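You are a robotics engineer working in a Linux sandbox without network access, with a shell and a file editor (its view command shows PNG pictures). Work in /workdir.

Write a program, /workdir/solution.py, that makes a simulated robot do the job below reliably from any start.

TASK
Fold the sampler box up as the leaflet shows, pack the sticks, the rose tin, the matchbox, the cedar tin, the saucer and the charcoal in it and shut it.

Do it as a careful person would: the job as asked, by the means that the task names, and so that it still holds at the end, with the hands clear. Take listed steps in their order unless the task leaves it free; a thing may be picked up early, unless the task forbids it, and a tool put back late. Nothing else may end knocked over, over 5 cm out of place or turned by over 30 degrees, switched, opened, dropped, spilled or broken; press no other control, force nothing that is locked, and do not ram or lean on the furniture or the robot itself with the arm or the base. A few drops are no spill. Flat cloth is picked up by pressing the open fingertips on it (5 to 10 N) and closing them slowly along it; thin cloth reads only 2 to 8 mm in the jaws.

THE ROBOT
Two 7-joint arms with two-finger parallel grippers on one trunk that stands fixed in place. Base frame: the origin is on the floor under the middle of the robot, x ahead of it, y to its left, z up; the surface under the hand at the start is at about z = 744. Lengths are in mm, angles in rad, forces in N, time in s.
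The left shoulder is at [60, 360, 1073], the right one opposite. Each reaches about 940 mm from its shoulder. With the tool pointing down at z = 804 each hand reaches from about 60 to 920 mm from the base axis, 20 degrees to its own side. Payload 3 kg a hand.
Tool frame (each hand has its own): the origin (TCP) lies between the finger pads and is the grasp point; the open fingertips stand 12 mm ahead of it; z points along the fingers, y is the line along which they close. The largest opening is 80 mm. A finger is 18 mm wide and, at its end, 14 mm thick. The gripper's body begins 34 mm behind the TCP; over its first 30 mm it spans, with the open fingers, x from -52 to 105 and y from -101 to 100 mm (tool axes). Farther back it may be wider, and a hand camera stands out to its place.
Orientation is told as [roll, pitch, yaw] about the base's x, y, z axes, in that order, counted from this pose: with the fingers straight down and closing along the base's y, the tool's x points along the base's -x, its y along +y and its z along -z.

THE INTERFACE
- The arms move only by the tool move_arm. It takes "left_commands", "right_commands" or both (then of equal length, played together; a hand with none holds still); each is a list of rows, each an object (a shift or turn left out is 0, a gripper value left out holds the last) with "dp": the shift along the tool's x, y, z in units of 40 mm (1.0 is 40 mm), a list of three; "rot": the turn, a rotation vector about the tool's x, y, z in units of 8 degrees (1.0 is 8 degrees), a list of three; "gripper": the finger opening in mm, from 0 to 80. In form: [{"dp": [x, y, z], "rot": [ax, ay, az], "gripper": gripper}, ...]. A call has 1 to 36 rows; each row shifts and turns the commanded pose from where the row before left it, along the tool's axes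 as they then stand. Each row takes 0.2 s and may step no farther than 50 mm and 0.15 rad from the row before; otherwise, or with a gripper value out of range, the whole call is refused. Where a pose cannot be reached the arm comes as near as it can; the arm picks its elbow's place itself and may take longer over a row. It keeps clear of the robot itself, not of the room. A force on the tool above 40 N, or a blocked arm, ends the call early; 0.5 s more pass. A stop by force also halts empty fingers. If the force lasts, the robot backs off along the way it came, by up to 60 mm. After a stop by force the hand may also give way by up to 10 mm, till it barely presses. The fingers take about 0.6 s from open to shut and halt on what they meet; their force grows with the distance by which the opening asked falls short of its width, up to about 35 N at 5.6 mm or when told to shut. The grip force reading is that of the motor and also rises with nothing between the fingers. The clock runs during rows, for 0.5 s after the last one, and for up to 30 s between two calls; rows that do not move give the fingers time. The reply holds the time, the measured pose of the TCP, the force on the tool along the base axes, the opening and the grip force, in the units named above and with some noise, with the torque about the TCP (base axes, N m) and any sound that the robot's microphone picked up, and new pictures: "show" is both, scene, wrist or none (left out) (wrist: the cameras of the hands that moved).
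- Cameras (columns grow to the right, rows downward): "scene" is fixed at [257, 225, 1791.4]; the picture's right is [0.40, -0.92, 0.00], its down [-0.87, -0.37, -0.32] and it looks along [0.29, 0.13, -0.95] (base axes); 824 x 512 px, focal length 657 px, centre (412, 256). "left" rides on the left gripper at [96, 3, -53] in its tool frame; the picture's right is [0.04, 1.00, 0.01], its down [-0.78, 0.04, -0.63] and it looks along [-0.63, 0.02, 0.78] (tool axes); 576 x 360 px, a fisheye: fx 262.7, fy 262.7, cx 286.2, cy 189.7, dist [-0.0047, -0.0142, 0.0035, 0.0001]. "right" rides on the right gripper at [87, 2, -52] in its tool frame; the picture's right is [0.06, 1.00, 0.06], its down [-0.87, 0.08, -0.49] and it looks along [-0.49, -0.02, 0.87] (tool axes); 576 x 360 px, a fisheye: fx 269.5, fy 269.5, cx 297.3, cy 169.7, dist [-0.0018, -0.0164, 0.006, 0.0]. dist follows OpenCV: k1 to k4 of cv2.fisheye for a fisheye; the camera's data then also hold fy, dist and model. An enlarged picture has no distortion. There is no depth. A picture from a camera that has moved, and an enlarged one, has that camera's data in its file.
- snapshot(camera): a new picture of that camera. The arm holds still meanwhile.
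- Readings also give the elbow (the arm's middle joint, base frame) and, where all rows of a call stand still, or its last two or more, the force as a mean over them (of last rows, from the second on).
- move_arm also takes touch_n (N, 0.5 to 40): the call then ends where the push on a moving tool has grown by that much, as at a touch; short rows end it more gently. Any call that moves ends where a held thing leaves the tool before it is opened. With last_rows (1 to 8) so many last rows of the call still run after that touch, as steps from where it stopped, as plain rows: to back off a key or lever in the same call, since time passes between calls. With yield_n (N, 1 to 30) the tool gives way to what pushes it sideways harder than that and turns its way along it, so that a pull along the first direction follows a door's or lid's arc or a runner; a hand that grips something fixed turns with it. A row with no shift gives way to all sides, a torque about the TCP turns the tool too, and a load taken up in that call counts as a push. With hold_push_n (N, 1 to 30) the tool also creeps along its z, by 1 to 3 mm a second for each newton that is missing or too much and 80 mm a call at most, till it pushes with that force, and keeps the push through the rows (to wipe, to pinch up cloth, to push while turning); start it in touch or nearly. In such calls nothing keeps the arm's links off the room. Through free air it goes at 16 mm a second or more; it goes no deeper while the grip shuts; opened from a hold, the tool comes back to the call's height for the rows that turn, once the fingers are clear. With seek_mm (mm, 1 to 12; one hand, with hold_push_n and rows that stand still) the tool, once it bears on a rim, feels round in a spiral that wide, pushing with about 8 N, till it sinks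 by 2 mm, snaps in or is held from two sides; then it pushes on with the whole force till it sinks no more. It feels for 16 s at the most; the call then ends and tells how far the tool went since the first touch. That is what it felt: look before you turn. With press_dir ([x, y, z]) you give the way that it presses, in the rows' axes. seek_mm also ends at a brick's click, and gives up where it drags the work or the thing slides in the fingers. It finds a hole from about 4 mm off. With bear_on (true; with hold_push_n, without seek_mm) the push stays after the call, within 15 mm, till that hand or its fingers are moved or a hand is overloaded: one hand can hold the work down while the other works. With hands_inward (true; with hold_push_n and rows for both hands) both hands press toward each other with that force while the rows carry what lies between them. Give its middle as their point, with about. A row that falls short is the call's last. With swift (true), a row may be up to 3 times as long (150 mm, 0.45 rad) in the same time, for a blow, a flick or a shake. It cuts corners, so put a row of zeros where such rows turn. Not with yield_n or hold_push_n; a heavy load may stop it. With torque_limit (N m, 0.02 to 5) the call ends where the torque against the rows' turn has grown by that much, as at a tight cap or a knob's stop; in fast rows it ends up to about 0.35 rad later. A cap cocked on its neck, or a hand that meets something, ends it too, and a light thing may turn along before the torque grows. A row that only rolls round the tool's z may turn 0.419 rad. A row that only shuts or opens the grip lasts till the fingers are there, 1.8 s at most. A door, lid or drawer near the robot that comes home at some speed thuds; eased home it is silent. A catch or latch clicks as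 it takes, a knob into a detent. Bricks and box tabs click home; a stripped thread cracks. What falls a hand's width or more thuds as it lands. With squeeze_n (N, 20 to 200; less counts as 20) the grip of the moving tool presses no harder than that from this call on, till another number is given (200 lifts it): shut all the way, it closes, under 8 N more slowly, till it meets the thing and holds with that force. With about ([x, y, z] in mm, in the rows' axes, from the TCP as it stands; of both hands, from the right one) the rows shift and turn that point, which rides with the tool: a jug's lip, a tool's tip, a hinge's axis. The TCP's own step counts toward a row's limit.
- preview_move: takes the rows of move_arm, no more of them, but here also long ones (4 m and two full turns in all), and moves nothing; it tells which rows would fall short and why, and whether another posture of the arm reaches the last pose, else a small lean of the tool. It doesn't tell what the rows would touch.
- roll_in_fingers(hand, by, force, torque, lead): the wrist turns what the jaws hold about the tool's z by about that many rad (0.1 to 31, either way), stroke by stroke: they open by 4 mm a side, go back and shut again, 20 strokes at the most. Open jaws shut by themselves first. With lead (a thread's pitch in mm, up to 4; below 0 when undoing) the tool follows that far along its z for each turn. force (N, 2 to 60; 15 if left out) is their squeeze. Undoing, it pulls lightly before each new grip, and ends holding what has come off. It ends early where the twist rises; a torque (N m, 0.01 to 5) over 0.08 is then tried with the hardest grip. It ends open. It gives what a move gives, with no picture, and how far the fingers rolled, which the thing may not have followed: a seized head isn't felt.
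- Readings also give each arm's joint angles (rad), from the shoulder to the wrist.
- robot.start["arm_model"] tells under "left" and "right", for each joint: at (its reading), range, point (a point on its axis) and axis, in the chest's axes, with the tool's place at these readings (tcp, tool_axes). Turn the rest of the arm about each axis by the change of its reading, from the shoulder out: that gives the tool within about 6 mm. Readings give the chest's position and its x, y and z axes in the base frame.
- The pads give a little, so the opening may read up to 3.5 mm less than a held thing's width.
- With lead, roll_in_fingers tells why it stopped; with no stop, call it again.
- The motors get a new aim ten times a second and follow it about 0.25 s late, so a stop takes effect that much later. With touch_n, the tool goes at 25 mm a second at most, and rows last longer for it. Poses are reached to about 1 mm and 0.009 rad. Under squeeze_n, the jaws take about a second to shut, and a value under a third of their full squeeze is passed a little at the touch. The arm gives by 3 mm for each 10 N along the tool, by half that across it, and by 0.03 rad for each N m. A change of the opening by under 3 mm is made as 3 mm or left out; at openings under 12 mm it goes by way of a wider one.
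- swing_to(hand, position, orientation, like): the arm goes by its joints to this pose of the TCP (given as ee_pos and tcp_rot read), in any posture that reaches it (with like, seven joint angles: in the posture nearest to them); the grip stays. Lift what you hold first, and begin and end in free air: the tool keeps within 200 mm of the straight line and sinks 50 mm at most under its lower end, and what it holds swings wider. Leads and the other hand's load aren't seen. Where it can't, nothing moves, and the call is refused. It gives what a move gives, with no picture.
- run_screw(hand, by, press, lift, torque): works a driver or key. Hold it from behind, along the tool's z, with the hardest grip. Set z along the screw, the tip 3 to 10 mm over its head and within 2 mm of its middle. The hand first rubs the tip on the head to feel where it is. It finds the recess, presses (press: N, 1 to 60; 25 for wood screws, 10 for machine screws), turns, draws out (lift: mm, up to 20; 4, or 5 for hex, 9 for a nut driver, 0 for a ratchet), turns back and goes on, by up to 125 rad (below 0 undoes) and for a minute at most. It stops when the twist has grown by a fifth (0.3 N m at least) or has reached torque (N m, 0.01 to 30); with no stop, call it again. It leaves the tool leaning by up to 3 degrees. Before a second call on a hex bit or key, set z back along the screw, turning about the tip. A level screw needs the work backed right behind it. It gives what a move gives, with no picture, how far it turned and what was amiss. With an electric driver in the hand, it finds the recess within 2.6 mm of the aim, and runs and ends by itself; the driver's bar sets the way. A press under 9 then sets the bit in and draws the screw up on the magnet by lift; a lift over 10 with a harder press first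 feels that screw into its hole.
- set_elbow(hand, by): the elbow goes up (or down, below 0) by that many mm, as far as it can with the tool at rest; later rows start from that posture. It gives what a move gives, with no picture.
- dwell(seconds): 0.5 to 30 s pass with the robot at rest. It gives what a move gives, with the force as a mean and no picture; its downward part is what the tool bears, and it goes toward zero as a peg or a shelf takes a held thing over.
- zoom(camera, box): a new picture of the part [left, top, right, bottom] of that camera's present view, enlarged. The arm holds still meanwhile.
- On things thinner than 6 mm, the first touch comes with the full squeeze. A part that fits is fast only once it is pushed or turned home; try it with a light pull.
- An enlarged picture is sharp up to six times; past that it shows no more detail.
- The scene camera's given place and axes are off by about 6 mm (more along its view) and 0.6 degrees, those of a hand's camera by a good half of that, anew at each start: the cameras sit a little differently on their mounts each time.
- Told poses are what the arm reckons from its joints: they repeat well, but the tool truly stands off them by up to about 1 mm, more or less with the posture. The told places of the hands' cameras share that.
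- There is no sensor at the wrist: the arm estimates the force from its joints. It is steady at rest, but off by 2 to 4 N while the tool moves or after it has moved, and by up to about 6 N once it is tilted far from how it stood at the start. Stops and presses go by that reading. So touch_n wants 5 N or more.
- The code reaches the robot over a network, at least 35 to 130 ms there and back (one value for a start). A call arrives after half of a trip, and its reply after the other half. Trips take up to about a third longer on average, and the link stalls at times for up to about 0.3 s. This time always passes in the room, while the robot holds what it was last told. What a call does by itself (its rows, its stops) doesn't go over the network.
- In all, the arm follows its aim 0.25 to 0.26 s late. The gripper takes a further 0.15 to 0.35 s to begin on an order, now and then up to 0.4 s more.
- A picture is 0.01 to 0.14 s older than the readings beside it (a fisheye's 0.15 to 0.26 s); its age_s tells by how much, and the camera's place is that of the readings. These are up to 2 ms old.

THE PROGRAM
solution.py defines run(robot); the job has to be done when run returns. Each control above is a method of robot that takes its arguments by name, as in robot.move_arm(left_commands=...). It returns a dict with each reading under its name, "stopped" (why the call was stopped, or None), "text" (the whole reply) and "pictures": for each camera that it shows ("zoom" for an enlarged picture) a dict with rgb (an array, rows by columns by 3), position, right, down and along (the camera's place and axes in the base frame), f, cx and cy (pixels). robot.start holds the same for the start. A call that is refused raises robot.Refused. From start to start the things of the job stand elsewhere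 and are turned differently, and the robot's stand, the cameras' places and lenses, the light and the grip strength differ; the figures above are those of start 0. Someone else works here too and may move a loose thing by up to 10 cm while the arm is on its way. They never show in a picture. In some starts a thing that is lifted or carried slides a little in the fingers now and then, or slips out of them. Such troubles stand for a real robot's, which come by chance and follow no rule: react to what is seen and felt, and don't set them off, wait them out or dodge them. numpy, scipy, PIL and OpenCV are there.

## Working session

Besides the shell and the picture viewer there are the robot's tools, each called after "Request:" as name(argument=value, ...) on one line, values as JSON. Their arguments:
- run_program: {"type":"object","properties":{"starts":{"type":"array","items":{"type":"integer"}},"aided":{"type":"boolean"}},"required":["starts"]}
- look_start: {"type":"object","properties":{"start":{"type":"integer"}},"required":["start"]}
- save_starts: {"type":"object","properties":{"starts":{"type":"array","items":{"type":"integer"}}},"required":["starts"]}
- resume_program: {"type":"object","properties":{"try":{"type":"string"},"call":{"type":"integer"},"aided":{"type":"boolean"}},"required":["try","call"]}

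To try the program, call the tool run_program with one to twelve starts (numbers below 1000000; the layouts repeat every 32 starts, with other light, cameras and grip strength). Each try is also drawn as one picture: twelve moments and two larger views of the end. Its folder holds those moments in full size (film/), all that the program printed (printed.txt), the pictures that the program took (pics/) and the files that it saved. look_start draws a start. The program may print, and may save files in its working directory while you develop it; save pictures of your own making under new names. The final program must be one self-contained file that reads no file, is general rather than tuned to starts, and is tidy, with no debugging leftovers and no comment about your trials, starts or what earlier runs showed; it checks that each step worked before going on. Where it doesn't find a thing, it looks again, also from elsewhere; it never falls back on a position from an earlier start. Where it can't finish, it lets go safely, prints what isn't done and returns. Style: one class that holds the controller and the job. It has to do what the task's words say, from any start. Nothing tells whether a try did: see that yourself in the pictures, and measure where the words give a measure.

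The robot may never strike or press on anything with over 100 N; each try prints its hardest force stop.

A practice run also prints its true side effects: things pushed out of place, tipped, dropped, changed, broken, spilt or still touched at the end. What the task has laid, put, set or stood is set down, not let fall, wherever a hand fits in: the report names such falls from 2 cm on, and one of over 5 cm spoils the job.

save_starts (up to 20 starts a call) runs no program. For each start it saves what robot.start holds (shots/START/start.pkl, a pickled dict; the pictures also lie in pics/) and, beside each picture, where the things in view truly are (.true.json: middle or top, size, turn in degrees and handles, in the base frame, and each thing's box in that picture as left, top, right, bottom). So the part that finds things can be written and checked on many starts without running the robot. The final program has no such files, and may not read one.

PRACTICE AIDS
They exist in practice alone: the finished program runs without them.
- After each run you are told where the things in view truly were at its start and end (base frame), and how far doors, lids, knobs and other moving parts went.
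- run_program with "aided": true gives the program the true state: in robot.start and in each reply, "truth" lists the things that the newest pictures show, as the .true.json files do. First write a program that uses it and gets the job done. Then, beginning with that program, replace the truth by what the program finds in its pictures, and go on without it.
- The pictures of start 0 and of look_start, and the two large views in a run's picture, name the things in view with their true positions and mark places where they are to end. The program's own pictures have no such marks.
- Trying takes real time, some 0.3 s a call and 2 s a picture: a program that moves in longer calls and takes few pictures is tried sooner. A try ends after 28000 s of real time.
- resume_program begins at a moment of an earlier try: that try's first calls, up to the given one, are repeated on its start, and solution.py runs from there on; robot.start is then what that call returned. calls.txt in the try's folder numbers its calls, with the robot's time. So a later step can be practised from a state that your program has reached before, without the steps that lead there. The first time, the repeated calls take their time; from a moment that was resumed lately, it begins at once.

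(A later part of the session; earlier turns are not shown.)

```bash
cd /workdir && ls dev && cat dev/lib.py
```

```text
e1.py
e10.py
e11.py
e12.py
e2.py
e3.py
e4.py
e5.py
e6.py
e7.py
e8.py
e9.py
f.py
j1.py
j2.py
j3.py
kin.py
lib.py
m.py
mk
mont.py
ortho.py
pack.py
s
show
tile.py
import json, pickle, math
import numpy as np, cv2
from scipy.spatial.transform import Rotation as Rot, Slerp
np.set_printoptions(suppress=True, precision=1, linewidth=200)
R0 = np.diag([-1.0, 1.0, -1.0])
def rx(d): return Rot.from_euler('x', d, degrees=True).as_matrix()
def ry(d): return Rot.from_euler('y', d, degrees=True).as_matrix()
def rz(d): return Rot.from_euler('z', d, degrees=True).as_matrix()
def V(*a): return np.array(a, float)
SHORT={'left side':'LS','right side':'RS','left front ear':'LFE','right front ear':'RFE','front wall':'FW','wall top':'WT','inner wall':'IW','left back ear':'LBE','right back ear':'RBE','back wall':'BW','lid':'LID','left lid wing':'LW','right lid wing':'RW','lid flap':'FLAP'}
class Abort(Exception): pass
STATE=None
class Counted:
    def __init__(s,robot,n): s._r=robot; s.n=n; s.start=robot.start; s.Refused=robot.Refused; s.before=None
    def __getattr__(s,k):
        f=getattr(s._r,k)
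        def g(**kw):
            if s.before: s.before()
            s.n+=1
            return f(**kw)
        return g
def run(robot):
    st=pickle.loads(STATE) if STATE else None
    robot=Counted(robot,st['n'] if st else 0)
    d=Dev(robot); states={}
    if st: d.cmd=st['cmd']; d.O=st['O']; d.B=st['B']
    def save(): states[robot.n]=dict(n=robot.n,cmd=dict(d.cmd),O=getattr(d,'O',None),B=getattr(d,'B',None))
    robot.before=save
    try: main(d,robot)
    except Abort:
        d.rep('ABORT'); d.joints('left'); d.joints('right'); d.zoom((0,0,30),220)
    finally:
        save(); pickle.dump(states,open('states.pkl','wb'))
class Dev:
    def __init__(s, robot):
        s.robot = robot; s.last = robot.start; s.truth={}
        s.cmd = {h: s.meas(h) for h in ('left', 'right')}
        s.take(robot.start)
        s.log=open('log.txt','w')
    def p(s,*a):
        print(*a,file=s.log,flush=True)
    def take(s, r):
        if 'left_ee_pos' in r: s.last = r
        s.seen=[]
        for t in r.get('truth') or []:
            s.truth[t['name']] = t; s.seen.append(t['name'])
    def frame_truth(s):
        b = s.truth['sampler box']
        s.set_frame(b['centre'][0], b['centre'][1], b['foot_top_z'][0], b['yaw'])
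    def frame_fit(s):
        M={'':(0,0),' left side':(-86.5,0),' right side':(86.5,0),' front wall':(0,-86.5),' back wall':(0,86.5)}
        flat=lambda n: abs(s.truth.get('sampler box '+n,{}).get('now',0))<4
        if flat('back wall'):
            M[' lid']=(0,135.5)
            if flat('lid'): M.update({' lid flap':(0,299.3),' left lid wing':(-82.2,217.4),' right lid wing':(82.2,217.4)})
        if flat('front wall'): M.update({' wall top':(0,-135.6),' inner wall':(0,-142.5)})
        for n,g in (('left',-1),('right',1)):
            if 'sampler box %s side'%n in s.seen:
                x=g*(86.5+25.2*math.cos(math.radians(s.truth['sampler box %s side'%n]['now'])))
                M.update({' %s front ear'%n:(x,-83.2),' %s back ear'%n:(x,83.2)})
        A=[];Bq=[]
        for n,p in M.items():
            if 'sampler box'+n in s.seen:
                t=s.truth['sampler box'+n]; A.append(p); Bq.append(t.get('pivot',t['centre'])[:2])
        if len(A)<3: s.p('   few points',len(A)); return
        A=np.array(A,float);Bq=np.array(Bq); a=A-A.mean(0); b=Bq-Bq.mean(0)
        yaw=math.degrees(math.atan2((a[:,0]*b[:,1]-a[:,1]*b[:,0]).sum(),(a*b).sum()))
        o=Bq.mean(0)-rz(yaw)[:2,:2]@A.mean(0); s.set_frame(o[0],o[1],s.O[2],yaw)
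    def set_frame(s,x,y,z,yaw):
        s.O = V(x,y,z); s.B = rz(yaw)
    def meas(s, h):
        return V(*s.last[h + '_ee_pos']), Rot.from_euler('xyz', s.last[h + '_tcp_rot']).as_matrix() @ R0
    def pose(s, p, R=np.eye(3), at=(0,0,12)):
        """box-frame point p for tool point `at`; R turns the down-pointing tool in box axes"""
        W = s.B @ R @ R0
        return s.O + s.B @ V(*p) - W @ V(*at), W
    def tip(s,h,at=(0,0,12)):
        p,R=s.meas(h); return s.B.T@(p+R@V(*at)-s.O)
    def force(s,h): return s.B.T@V(*s.last[h+'_wrist_force'])
    def path(s, left=None, right=None, step=40, turn=0.14, grip=None, hold=0, **kw):
        """left/right: lists of poses, of equal length"""
        ways = {h: w for h, w in (('left', left), ('right', right)) if w is not None}
        seq = {h: [] for h in ways}
        cur = {h: s.cmd[h] for h in ways}
        for i in range(len(next(iter(ways.values())))):
            n = 1
            for h, w in ways.items():
                n = max(n, math.ceil(np.linalg.norm(w[i][0] - cur[h][0]) / step), math.ceil(Rot.from_matrix(cur[h][1].T @ w[i][1]).magnitude() / turn))
            for h, w in ways.items():
                rv = Rot.from_matrix(cur[h][1].T @ w[i][1]).as_rotvec()
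                for k in range(1, n + 1):
                    seq[h].append((cur[h][0] + (w[i][0] - cur[h][0]) * k / n, cur[h][1] @ Rot.from_rotvec(rv * k / n).as_matrix()))
                cur[h] = w[i]
        for h in ways: seq[h] += [seq[h][-1]] * hold
        N = len(next(iter(seq.values())))
        for a in range(0, N, 36):
            args = {}
            for h in ways:
                rows = []; p, R = s.cmd[h]
                for q, Q in seq[h][a:a + 36]:
                    row = {'dp': (R.T @ (q - p) / 40).tolist(), 'rot': (Rot.from_matrix(R.T @ Q).as_rotvec() / math.radians(8)).tolist()}
                    g = grip.get(h) if isinstance(grip, dict) else grip
                    if g is not None: row['gripper'] = g
                    rows.append(row); p, R = q, Q
                args[h + '_commands'] = rows; s.cmd[h] = (p, R)
            r = s.robot.move_arm(**args, **kw); s.take(r)
            extra=[l for l in r['text'].split('\n') if not l.startswith(('time','left_','right_','chest','left joints','right joints','stops so far','stopped in'))]
            if extra: s.p('   note:',extra)
            for h in ways:
                if h+' hand out of reach' in r['text']: s.cmd[h]=s.meas(h)
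            if r['stopped']:
                s.p('   stopped:', r['stopped'])
                for h in ways: s.cmd[h] = s.meas(h)
                if 'touch_n' not in kw: raise Abort()
                break
            if 'out of reach' in r['text']: raise Abort()
        return r
    def preview(s, **ways):
        args={}
        for h,w in ways.items():
            rows=[]; p,R=s.cmd[h]
            for q,Q in w:
                rows.append({'dp': (R.T @ (q - p) / 40).tolist(), 'rot': (Rot.from_matrix(R.T @ Q).as_rotvec() / math.radians(8)).tolist()}); p,R=q,Q
            args[h+'_commands']=rows
        return s.robot.preview_move(**args)
    def mark(s,tag=''): s.take(s.robot.dwell(seconds=0.5)); s.p('MARK',tag,s.robot.n)
    def joints(s,h): s.p('   q',h[0],s.last[h+'_joint angles'])
    def go(s, h, *poses, **kw): return s.path(**{h: list(poses)}, **kw)
    def rep(s,tag='',hs='lr',at=(0,0,12)):
        f=lambda v:'['+' '.join('%.1f'%x for x in v)+']'
        s.p(tag,*[f"{h[0]}:{f(s.tip(h,at))} e{f(s.B.T@(s.meas(h)[0]-s.cmd[h][0]))} F{f(s.force(h))} w{s.last[h+'_grip_width']}" for h in ('left','right') if h[0] in hs])
    def px(s,cam,P):
        d=V(*P)-cam['position']; z=d@cam['along']
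        return cam['cx']+cam['f']*(d@cam['right'])/z, cam['cy']+cam['f']*(d@cam['down'])/z
    def zoom(s,p=(0,0,20),half=200,tag=''):
        if not hasattr(s,'scene'):
            s.scene=(s.robot.start.get('pictures') or {}).get('scene') or s.robot.snapshot(camera='scene')['pictures']['scene']
        P=s.O+s.B@V(*p); u,v=s.px(s.scene,P); k=half*s.scene['f']/np.linalg.norm(P-s.scene['position'])
        r=s.robot.zoom(camera='scene',box=[max(0,int(u-k)),max(0,int(v-k*.62)),min(824,int(u+k)),min(512,int(v+k*.62))]); s.take(r); s.angles(tag)
        return r
    def snap(s,c,tag=''):
        r=s.robot.snapshot(camera=c); s.take(r); s.angles(tag); return r['pictures'][c]
    def angles(s,tag=''):
        o=[]
        for n in s.seen:
            t=s.truth[n]
            if 'now' in t and abs(t['now'])>=0.5: o.append('%s=%.0f'%(SHORT.get(n[12:],n[12:]),t['now']))
            if n=='sampler box': o.append('box%s yaw%s tilt%s'%(s.B.T@(V(*t['centre'])-s.O),t['yaw'],t['tilt']))
        s.p('   >>',tag,' '.join(sorted(o)))
cs=lambda a:(math.cos(math.radians(a)),math.sin(math.radians(a)))
def swing(d,h,pose,like):
    r=d.robot.swing_to(hand=h,position=pose[0].tolist(),orientation=Rot.from_matrix(pose[1]@R0).as_euler('xyz').tolist(),like=like); d.take(r); d.cmd[h]=pose; d.rep('swing'); d.joints(h)
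```

```bash
cd /workdir && cat dev/f.py && echo ------ && cat dev/j2.py && echo ----- && cat dev/j3.py && echo ---- && cat dev/m.py && cat dev/mk dev/show dev/s
```

```text
def look(d,tag=''): d.zoom((0,0,10),240,tag); d.frame_fit()
def shove(d,to):
    aL=(9,0,12); P=lambda x,z:d.pose((x,40,z),ry(1.5),aL)
    d.go('left',P(120,120),grip=80); d.go('left',P(140,30),step=20); d.go('left',P(140,0.6),step=4,hold=1)
    d.go('left',P(135.5-to,0.6),step=6,hold=1); d.go('left',P(140-to,5),P(100-to,120)); look(d)
def WR(d,a,pitch=0,dz=0,r=40,Y=-20):
    c=V(0,-191,0); return d.pose(c+rx(pitch)@(V(-86.5-r*cs(a)[0],Y,1.5+r*cs(a)[1])-c)+V(0,0,dz),rx(pitch)@ry(a-90)@rz(90),(0,0,0))
def WL(d,a,r=40,dx=0,dz=0,pitch=0,Y=65):
    c=V(0,86.5,0); return d.pose(c+rx(pitch)@(V(86.5+r*cs(a)[0],Y,1.5+r*cs(a)[1])-c)+V(dx,0,dz),rx(pitch)@ry(90-a)@rx(-12)@rz(-90),(0,0,0))
def face(a,r,o=0): return 86.5+r*cs(a)[0]+(1.5-o)*cs(a)[1], 1.5+r*cs(a)[1]-(1.5-o)*cs(a)[0]
def near(d):
    RL=rx(-15)@rz(-90); Y=-20
    R=ry(-20)@rz(90); at=(0,25,12)
    P=lambda x,z:d.pose((x,Y,z),R,at)
    d.path(left=[d.pose((30,60,70),RL)],right=[P(-150,60)],grip={'left':80,'right':50})
    d.path(left=[d.pose((30,60,12),RL)],right=[P(-142,10)])
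    d.path(left=[d.pose((30,60,-4),RL)],right=[P(-142,-9)],step=1.5,hold=1)
    arc=lambda a:P(-86.5-49*cs(a)[0]+3.3+4,-9+49*cs(a)[1]-a/10)
    d.go('right',*[arc(a) for a in (0,8,16,24,32,40,50,60,70)],step=8); look(d,'near')
    d.go('right',WR(d,70),grip=0,step=8,hold=3); look(d)
    d.go('left',d.pose((30,60,30),RL),d.pose((90,180,100),RL))
    d.go('right',*[WR(d,a) for a in (80,90,100,110,120,128,120,110,100,90,80,70)],turn=.15)
def far(d):
    at=(0,40,12); YL=50
    P=lambda x,z,l:d.pose((x,YL,z),ry(l)@rz(-90),at)
    d.go('right',WR(d,66,6,4))
    d.go('left',P(143,70,16),P(143,16,16),step=15); d.go('left',P(143,3,16),P(128,3,16),step=4); d.rep('touch',at=at); d.zoom((60,0,10),220)
    d.path(left=[P(126,3,8),P(124,3,0),P(120,10,-5),P(114,16,-9)],right=[WR(d,72,3,2),WR(d,76),WR(d,76),WR(d,76)],step=8); d.rep('bent',at=at); d.zoom((60,0,10),220)
    d.path(left=[P(102,26,0),P(86,32,10)],right=[WR(d,73),WR(d,70)],step=8); d.rep('up',at=at); look(d)
    d.go('left',*[P(*face(a,40,4),10) for a in (105,118,130)],step=6,hold=1); d.rep('over','l',at=at); look(d)
    d.go('left',WL(d,85),step=15); d.go('left',WL(d,85),grip=0,hold=3); d.rep('pinch')
    d.go('right',WR(d,70),grip=30,hold=2); d.go('right',WR(d,70,r=80)); look(d)
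    d.go('left',WL(d,90),WL(d,90,dx=15),WL(d,90,dx=15,dz=-2)); look(d)

def front_ears(d):
    R=rx(15)@rz(90)
    for sg,dx,z in ((-1,14,24),(1,0,20)):
        P=lambda x,y,z=z:d.pose((sg*(x+dx),y,z),R)
        d.go('right',P(132,-124,80),P(132,-124),grip=0)
        d.go('right',P(70,-120),P(52,-105),P(45,-82),P(52,-68),P(59,-60),step=12); d.rep('in','r'); d.zoom((0,-30,30),200)
        d.go('right',P(45,-82),P(45,-120),P(45,-120,80),step=20); look(d,'free')
def front_wall(d):
    at=(0,28,12); X=-30
    P=lambda y,z,l=0:d.pose((X,y,z),rx(l),at)
    d.path(left=[WL(d,90,pitch=-4.5)],right=[P(-200,70)],grip={'right':28}); d.zoom((0,-100,10),200)
    d.p(d.B.T@(V(*d.truth['sampler box inner wall']['centre'])-d.O))
    d.go('right',P(-200,15),step=15); d.go('right',P(-200,4),P(-189,4),step=4); d.rep('touch',at=at); d.snap('right')
    d.path(left=[WL(d,90,dz=-3)],right=[P(-184,12)],step=4); d.rep('bent',at=at); d.zoom((0,-100,10),200)
    d.go('right',P(-170,36),P(-150,58),P(-125,74),step=10); d.rep('up',at=at); d.zoom((0,-100,10),200)
    d.go('right',P(-100,78),P(-80,76,5),step=10); d.rep('up',at=at); d.zoom((0,-100,10),200); d.mark('fw up')
    d.go('right',P(-60,70,10),P(-45,62,12),P(-34,58,12),step=8); d.rep('over',at=at); d.zoom((0,-100,10),200); d.snap('right')
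    for p in ((-33,46,12),(-33,32,8),(-40,17,0)):
        d.go('right',P(*p),step=4); d.rep('fork',at=at); d.zoom((0,-100,10),200); d.snap('right')
    d.go('right',P(-55,17),grip=0,hold=3); d.rep('squeeze'); d.zoom((0,-100,10),200); d.snap('right')
    d.go('right',P(-55,17),grip=40,hold=3); d.zoom((0,-100,10),200); d.snap('right')
def front_ears(d):
    R=rx(15)@rz(90)
    for sg,dx,z in ((-1,16,28),(1,0,24)):
        P=lambda x,y,z=z:d.pose((sg*(x+dx),y,z),R)
        d.go('right',P(120,-122,80),P(120,-122),grip=0)
        d.go('right',P(70,-118),P(45,-100),P(43,-78),step=12); d.rep('in','r'); d.zoom((0,-30,30),200)
        d.go("right",P(45,-100),P(60,-135),P(60,-135,80),step=20); look(d,'free')
def front_ears(d):
    R=rx(15)@rz(90)
    P=lambda x,y,z=28:d.pose((-x-16,y,z),R)
    d.go('right',P(120,-122,80),P(120,-122),grip=0)
    d.go('right',P(70,-118),P(45,-100),P(43,-78),step=12)
    d.go('right',P(45,-100),P(60,-135),P(60,-135,80),step=20)
    P=lambda x,y,z=20:d.pose((x,y,z),R)
    d.go('right',P(120,-124,80),P(120,-124))
    d.go('right',P(70,-120),P(52,-105),P(45,-82),P(52,-68),P(59,-60),step=12)
    d.go('right',P(45,-82),P(45,-120),P(45,-120,80),step=20); look(d,'free')
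def HF(d,pitch=0,dx=0,dz=0):
    c=V(0,-88,0); return d.pose(c+rx(pitch)@(V(0,-83.2,26)-c)+V(dx,0,dz),rx(pitch)@rz(180))
def back_ears(d):
    R=rx(-15)@rz(-90)
    for sg in (-1,1):
        P=lambda x,y,z=20:d.pose((sg*x,y,z),R)
        d.go('left',P(114,122,80),P(114,122),grip=0)
        d.go('left',P(70,118),P(52,105),P(45,82),P(52,68),P(61,58),step=12)
        d.go('left',P(45,82),P(45,120),P(45,120,80),step=20)
    d.snap('left')
def back_wall(d):
    R=rx(-35)@rz(-90)
    P=lambda y,z:d.pose((0,y,z),R,(-9,0,-6))
    A=lambda a,r=250:P(86.5+r*cs(a)[0],1.5+r*cs(a)[1])
    d.go('left',P(365,120)); d.go('right',HF(d,10)); d.go('left',P(365,62),P(328,62),step=10); d.rep('touch'); d.snap('left')
    d.path(left=[A(16)],right=[HF(d,0,0,-2)],turn=.06)
    d.go('left',*[A(a) for a in range(25,96,10)][:-1],A(92),step=25); d.rep('up'); d.snap('left'); d.zoom((0,150,50),240)
    d.go('left',*[A(a) for a in (75,60,45,30)],A(30,290)); d.snap('left');  d.zoom((0,150,50),240)
def tuck(d,hinge,out,yaw,w=30):
    """hinge: point on the hinge (flat lid), out: outward direction"""
    out=V(*out); c=V(0,86.5,1.5); ax=np.cross(V(0,0,1),out); sg=round(out@rz(yaw)[:,1])
    def P(u,v,l,b,f):
        p=V(*hinge)+u*out+V(0,0,v)
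        return d.pose(c+rx(b)@(p-c),rx(b)@Rot.from_rotvec(ax*math.radians(l)).as_matrix()@rz(yaw),(0,f*sg*w/2,12))
    d.go('left',P(24,110,35,18,-1),grip=w); d.go('left',P(24,1.5,35,18,-1),step=15); d.go('left',P(7,1.5,35,18,-1),step=6); d.rep('forked'); d.snap('left')
    d.go('left',*[P(7*cs(a)[0]-1.5*cs(a)[1],7*cs(a)[1]+1.5*cs(a)[0],35-a,b,-1) for a,b in ((15,16),(30,12),(45,6),(55,0))],step=10,turn=.1); d.rep('bent'); d.snap('left')
    O=lambda a,r=26:(r*cs(a)[0]+1.5*cs(a)[1],r*cs(a)[1]-1.5*cs(a)[0])
    d.go('left',P(18,18,0,0,1),P(2,23,4,0,1),P(*O(110),4,0,1),step=8); d.rep('up'); d.snap('left')
    d.go('left',*[P(*O(a),2,0,1) for a in (130,150,170)],step=6); d.go('left',P(-26,-3,2,0,1),step=3,hold=1); d.rep('flat'); d.snap('left')
    d.go('left',P(-22,20,0,0,1),P(-10,60,0,10,1),P(-10,120,0,18,1),step=20); d.snap('left'); d.zoom((0,150,50),240)
def tuck(d,hinge,out,yaw,pitch=8,l0=18):
    out=V(*out); ax=np.cross(V(0,0,1),out); sg=round(out@rz(yaw)[:,1])
    def P(u,z,l,f,w=80):
        return d.pose(V(*hinge,z)+u*out,Rot.from_rotvec(ax*math.radians(l)).as_matrix()@rz(yaw),(0,f*sg*w/2,12))
    zi=6+94*cs(l0)[1]
    d.go('left',P(-24,160,l0,-1),grip=80)
    if pitch: d.go('right',HF(d,pitch))
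    d.go('left',P(-24,zi,l0,-1),step=20); d.go('left',P(-52,zi,l0,-1),step=6); d.rep('hooked'); d.snap('left')
    d.go('right',HF(d,0,0,-8),step=3); d.snap('left')
    d.go('left',P(-52,20,9,-1),P(-53,4,0,-1),step=5); d.rep('bent'); d.snap('left')
    d.go('left',P(-53,1,-8,-1),step=2); d.rep('bent'); d.snap('left')
    for w,l in ((68,-13),(56,-19),(45,-25)):
        d.go('left',P(-53,-1-14*cs(l)[1],l,-1,w),grip=w,turn=.05); d.rep('in'); d.snap('left')
    O=lambda a,r=25:(r*cs(a)[0]+1.5*cs(a)[1],1.5+r*cs(a)[1]-1.5*cs(a)[0])
    d.go('left',*[P(*O(a),l,1,45) for a,l in ((130,-18),(150,-8),(170,2))],step=6); d.go('left',P(-25,-2,3,1,45),step=3,hold=1); d.rep('flat'); d.snap('left')
    d.go('left',P(-20,20,0,1,45),P(8,35,0,1,45),P(8,120,0,1,45),step=20); d.snap('left')
------
def main(d,robot):
    look(d); front_ears(d); d.mark('ears')
    P=lambda x,y,z,l=0,w=80,yaw=0:d.pose((x,y,z),rz(yaw)@ry(-l)@rz(90),(-9,-w/2,12))
    at=(-9,-40,12)
    Q=lambda y,z,l=15:d.pose((20,y,z),rx(l)@rz(90),(-9,0,12))
    d.path(left=[WL(d,83,pitch=-4.5)],right=[Q(-200,70)],grip={'right':10})
    d.go('right',Q(-200,15),step=15); d.go('right',Q(-200,6),Q(-185,6),step=4); d.rep('touch')
    d.path(left=[WL(d,83,dz=-2)],right=[Q(-180,12)],step=4); d.rep('bent')
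    d.go('right',Q(-176,25),Q(-168,40),step=10); d.rep('lift'); d.snap('right')
    d.go('right',Q(-157,50),Q(-135,64),Q(-110,76),Q(-90,84),step=10); d.rep('lift'); d.snap('right')
    d.go('left',WL(d,90,dz=-2)); d.snap('right')
    d.go('right',Q(-75,82),Q(-60,72),step=10); d.rep('roll'); d.snap('right')
    d.go('right',P(-46,-58,70,0),P(-46,-58,68,12),P(-46,-58,65,24),grip=80,step=10); d.rep('up',at=at); d.snap('right')
    d.go('right',P(-10,-58,65,22),step=8); d.rep('side',at=at); d.snap('right')
    d.go('right',P(-7,-50,54,12),step=5); d.rep('down',at=at); d.snap('right')
    d.go('right',P(-7,-52,44,4),P(-7,-54,35,0),step=4); d.rep('down2',at=at); d.snap('right'); d.mark('down')
    T=lambda a,l:d.pose((0,-62,35),rz(a-90)@ry(l)@rz(90),(0,-47,12))
    d.go('right',T(90,15),*[T(a,15) for a in (105,120,135,150,165)],T(180,0)); d.rep('turned',at=(0,-40,12)); d.snap('right'); d.mark('turned')
    F=lambda y,z,w:d.pose((0,y,z),rz(180),(0,-w/2,12))
    d.go('left',WL(d,90,dz=-3),grip=30,hold=2)
    for w in (65,50,35,24):
        d.go('right',F(-66,35,w),grip=w,step=3); d.rep('closing',at=(0,-w/2,12))
    d.snap('right')
    d.go('right',F(-66,20,24),step=3); d.rep('fork',at=(0,-12,12)); d.snap('right')
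    d.mark('forked')
    d.go('right',F(-68,20,24),grip=0,hold=3); d.rep('squeeze'); d.snap('right')
    d.go('right',F(-68,20,24),grip=40,hold=3); d.snap('right')
-----
def main(d,robot):
    d.snap('right'); d.frame_fit()
    F=lambda y,z:d.pose((0,y,z),rz(180))
    d.go('left',WL(d,90,dz=60),WL(d,90,dz=100,Y=200))
    r=d.go('right',F(-80,18),grip=0,hold=8); d.rep('squeeze'); d.snap('right'); d.p(r['text'][-900:]); d.p([k for k in r])
    d.go('right',F(-80,18),grip=30,hold=3); d.snap('right'); d.frame_fit()
    d.go('right',F(-82,7),step=3)
    r=d.go('right',F(-82,7),grip=0,hold=8); d.rep('squeeze'); d.snap('right')
    d.go('right',F(-82,7),grip=30,hold=3); d.snap('right'); d.frame_fit(); d.mark('squeezed')
    d.go('right',F(-83,70)); d.go('right',F(-83,60),grip=0,hold=2)
    d.go('right',F(-83,46),step=2,hold=2); d.rep('press'); d.snap('right')
    d.go('right',F(-83,70)); d.snap('right'); d.mark('pressed'); look(d)
----
def main(d,robot):
    swing(d,'left',d.pose((-20,260,200),rz(-90)),[-1.0,0.8,1.5,2.55,-0.9,1.1,-0.5]); d.mark('swung')
    tuck(d,(-82.2,232),(-1,0,0),-90,0); d.mark('near wing'); d.joints('left')
    tuck(d,(82.2,232),(1,0,0),-90); d.mark('far wing'); d.joints('left')
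    tuck(d,(0,299.3),(0,1,0),0); d.mark('flap'); d.joints('left'); d.zoom((0,150,20),240)
#!/bin/bash
# mk exp.py [try call]
cd /workdir; cat dev/lib.py dev/f.py "$1" > solution.py
if [ -n "$2" ]; then python3 -c "
import pickle
print('STATE=',repr(pickle.dumps(dict(pickle.load(open('runs/$2/states.pkl','rb'))[$3-1],n=$3))))" >> solution.py; fi
python3 -m py_compile solution.py
#!/bin/bash
# show [cols] : log of last run, tile its pictures
cd /workdir; D=$(ls -d runs/* | tail -1); echo $D; cut -c1-${CUT:-220} $D/log.txt | tail -${N:-80}; tail -5 $D/printed.txt | cut -c1-300
F=$(ls $D/pics/*.png | grep -v /000_ | tail -${P:-12}); [ -n "$F" ] && W=${W:-620} dev/tile.py out/a.png ${1:-3} $F
#!/bin/bash
/workdir/dev/show "$@" | sed -E "s/ (${HIDE:-FW|IW|WT|LFE|RFE|LS|RS})=-?[0-9]+//g"
```

View /workdir/start0/pics/000_scene.png

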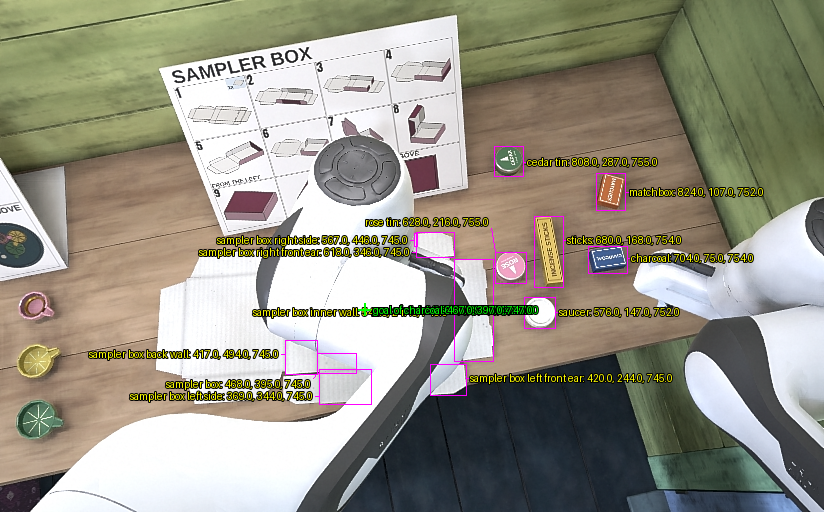

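```bash
cd /workdir && cat dev/kin.py dev/ortho.py dev/tile.py && ls runs | tail -3 && ls runs/048_start19 runs/048_start19/pics && ls shots/0 shots/0/pics
```

```text
import numpy as np, pickle, json, math
from scipy.spatial.transform import Rotation as Rot
np.set_printoptions(suppress=True, precision=2, linewidth=200)
R0=np.diag([-1.,1,-1])
def rot(a,t):
    x,y,z=a; c,s=math.cos(t),math.sin(t); C=1-c
    return np.array([[c+x*x*C,x*y*C-z*s,x*z*C+y*s],[y*x*C+z*s,c+y*y*C,y*z*C-x*s],[z*x*C-y*s,z*y*C+x*s,c+z*z*C]])
rx=lambda d:rot((1,0,0),math.radians(d)); ry=lambda d:rot((0,1,0),math.radians(d)); rz=lambda d:rot((0,0,1),math.radians(d))
V=lambda *a:np.array(a,float)
class Arm:
    def __init__(s,st,h):
        m=st['arm_model'][h]; C=np.array(st['chest axes']).T; c=np.array(st['chest position'])
        s.q0=np.array(m['at']); s.lim=np.array(m['range']); s.pt=np.array(m['point'])@C.T+c
        s.ax=np.array(m['axis'])@C.T; s.ax/=np.linalg.norm(s.ax,axis=1)[:,None]
        s.tcp=C@m['tcp']+c; s.R=C@np.array(m['tool_axes']).T
    def fk(s,q):
        R=np.eye(3); t=np.zeros(3); P=[];A=[]
        for i in range(7):
            P.append(R@s.pt[i]+t); A.append(R@s.ax[i])
            R=R@rot(s.ax[i],q[i]-s.q0[i]); t=P[-1]-R@s.pt[i]
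        return R@s.tcp+t,R@s.R,np.array(P),np.array(A)
    def jac(s,q):
        p,R,P,A=s.fk(q); return p,R,np.vstack([np.cross(A,p-P).T/1000,A.T])
    def ik(s,q,p,R,it=20,null=None):
        q=q.copy()
        for k in range(it):
            p1,R1,J=s.jac(q); e=np.r_[(p-p1)/1000,Rot.from_matrix(R@R1.T).as_rotvec()]
            if k>1 and np.abs(e).max()<1e-4: break
            Ji=J.T@np.linalg.inv(J@J.T+1e-5*np.eye(6)); dq=Ji@e
            if null is not None: dq+=(np.eye(7)-Ji@J)@null(q)
            q=np.clip(q+dq*min(1,0.3/max(np.abs(dq).max(),1e-9)),s.lim[:,0],s.lim[:,1])
        return q,np.abs(e).max()
    def line(s,q,p,R,**k):
        p0,Q0=s.fk(q)[:2]; rv=Rot.from_matrix(R@Q0.T).as_rotvec(); n=int(max(np.linalg.norm(p-p0)/20,np.linalg.norm(rv)/0.07))+1; w=0
        for i in range(1,n+1):
            q,e=s.ik(q,p0+(p-p0)*i/n,Rot.from_rotvec(rv*i/n).as_matrix()@Q0,**k); w=max(w,e)
        return q,w
def start(n):
    st=pickle.load(open(f'/workdir/shots/{n}/start.pkl','rb')); T={}
    for c in ('scene','left','right'):
        j=json.load(open(f'/workdir/shots/{n}/pics/000_{c}.true.json'))
        for t in (j if isinstance(j,list) else j.get('things',[])): T[t['name']]=t
    return st,T
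import json,sys,numpy as np,cv2
def load(f):
    c=json.load(open(f[:-4]+'.json')); c={k:(np.array(v) if isinstance(v,list) else v) for k,v in c.items()}; c['rgb']=cv2.imread(f)[:,:,::-1].copy(); return c
def project(c,P):
    d=P-c['position']; x=d@c['right']; y=d@c['down']; z=d@c['along']
    if c.get('model')=='fisheye':
        r=np.hypot(x,y); th=np.arctan2(r,z); k=c['dist']; td=th*(1+k[0]*th**2+k[1]*th**4+k[2]*th**6+k[3]*th**8); s=td/np.maximum(r,1e-9)
        return c['cx']+c['f']*x*s, c['cy']+c.get('fy',c['f'])*y*s
    return c['cx']+c['f']*x/z, c['cy']+c.get('fy',c['f'])*y/z
def ortho(c,O,yaw,z,xr,yr,res):
    a=np.radians(yaw); B=np.array([[np.cos(a),-np.sin(a),0],[np.sin(a),np.cos(a),0],[0,0,1]])
    ys=np.arange(yr[1],yr[0],-1/res); xs=np.arange(xr[1],xr[0],-1/res)
    Y,X=np.meshgrid(ys,xs); P=np.stack([X,Y,X*0+z],-1)@B.T+O
    u,v=project(c,P); return cv2.remap(c['rgb'],u.astype('f4'),v.astype('f4'),cv2.INTER_CUBIC)
def grid(im,xr,yr,res,st=20):
    for y in range(-600,600,st):
        if yr[0]<y<yr[1]:
            u=int((yr[1]-y)*res); cv2.putText(im,str(y),(u-10,10),0,0.35,(255,255,0),1)
            for x in range(-600,600,st):
                if xr[0]<x<xr[1]: cv2.circle(im,(u,int((xr[1]-x)*res)),1,(255,0,0),-1)
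    for x in range(-600,600,st):
        if xr[0]<x<xr[1]: cv2.putText(im,str(x),(0,int((xr[1]-x)*res)+3),0,0.35,(255,255,0),1)
    return im
#!/usr/bin/env python3
import sys, numpy as np, cv2, os
out=sys.argv[1]; cols=int(sys.argv[2]); fs=sys.argv[3:]
ims=[cv2.imread(f) for f in fs]
W=int(os.environ.get('W',0)) or max(i.shape[1] for i in ims)
ims=[cv2.resize(i,(W,int(i.shape[0]*W/i.shape[1])),interpolation=cv2.INTER_AREA if i.shape[1]>W else cv2.INTER_CUBIC) for i in ims]
H=max(i.shape[0] for i in ims)
o=[]
for f,i in zip(fs,ims):
    c=np.zeros((H,W,3),np.uint8); c[:i.shape[0]]=i
    cv2.putText(c,os.path.basename(f)[:-4],(4,16),0,0.55,(0,0,255),2); o.append(c)
while len(o)%cols:o.append(o[0]*0)
cv2.imwrite(out,np.vstack([np.hstack(o[i:i+cols]) for i in range(0,len(o),cols)]))
046_start19
047_start19
048_start19
runs/048_start19:
calls.txt
film
film.png
log.txt
pics
printed.txt
solution.py
states.pkl

runs/048_start19/pics:
168_left.json
168_left.png
170_left.json
170_left.png
172_left.json
172_left.png
174_left.json
174_left.png
176_left.json
176_left.png
178_left.json
178_left.png
180_left.json
180_left.png
184_left.json
184_left.png
186_left.json
186_left.png
193_left.json
193_left.png
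195_left.json
195_left.png
197_left.json
197_left.png
199_left.json
199_left.png
201_left.json
201_left.png
203_left.json
203_left.png
205_left.json
205_left.png
209_left.json
209_left.png
211_left.json
211_left.png
218_left.json
218_left.png
220_left.json
220_left.png
222_left.json
222_left.png
224_left.json
224_left.png
226_left.json
226_left.png
228_left.json
228_left.png
230_left.json
230_left.png
233_left.json
233_left.png
236_left.json
236_left.png
238_scene.json
238_scene.png
239_zoom.json
239_zoom.png
shots/0:
pics
start.pkl

shots/0/pics:
000_left.json
000_left.png
000_left.true.json
000_right.json
000_right.png
000_right.true.json
000_scene.json
000_scene.png
000_scene.true.json
```

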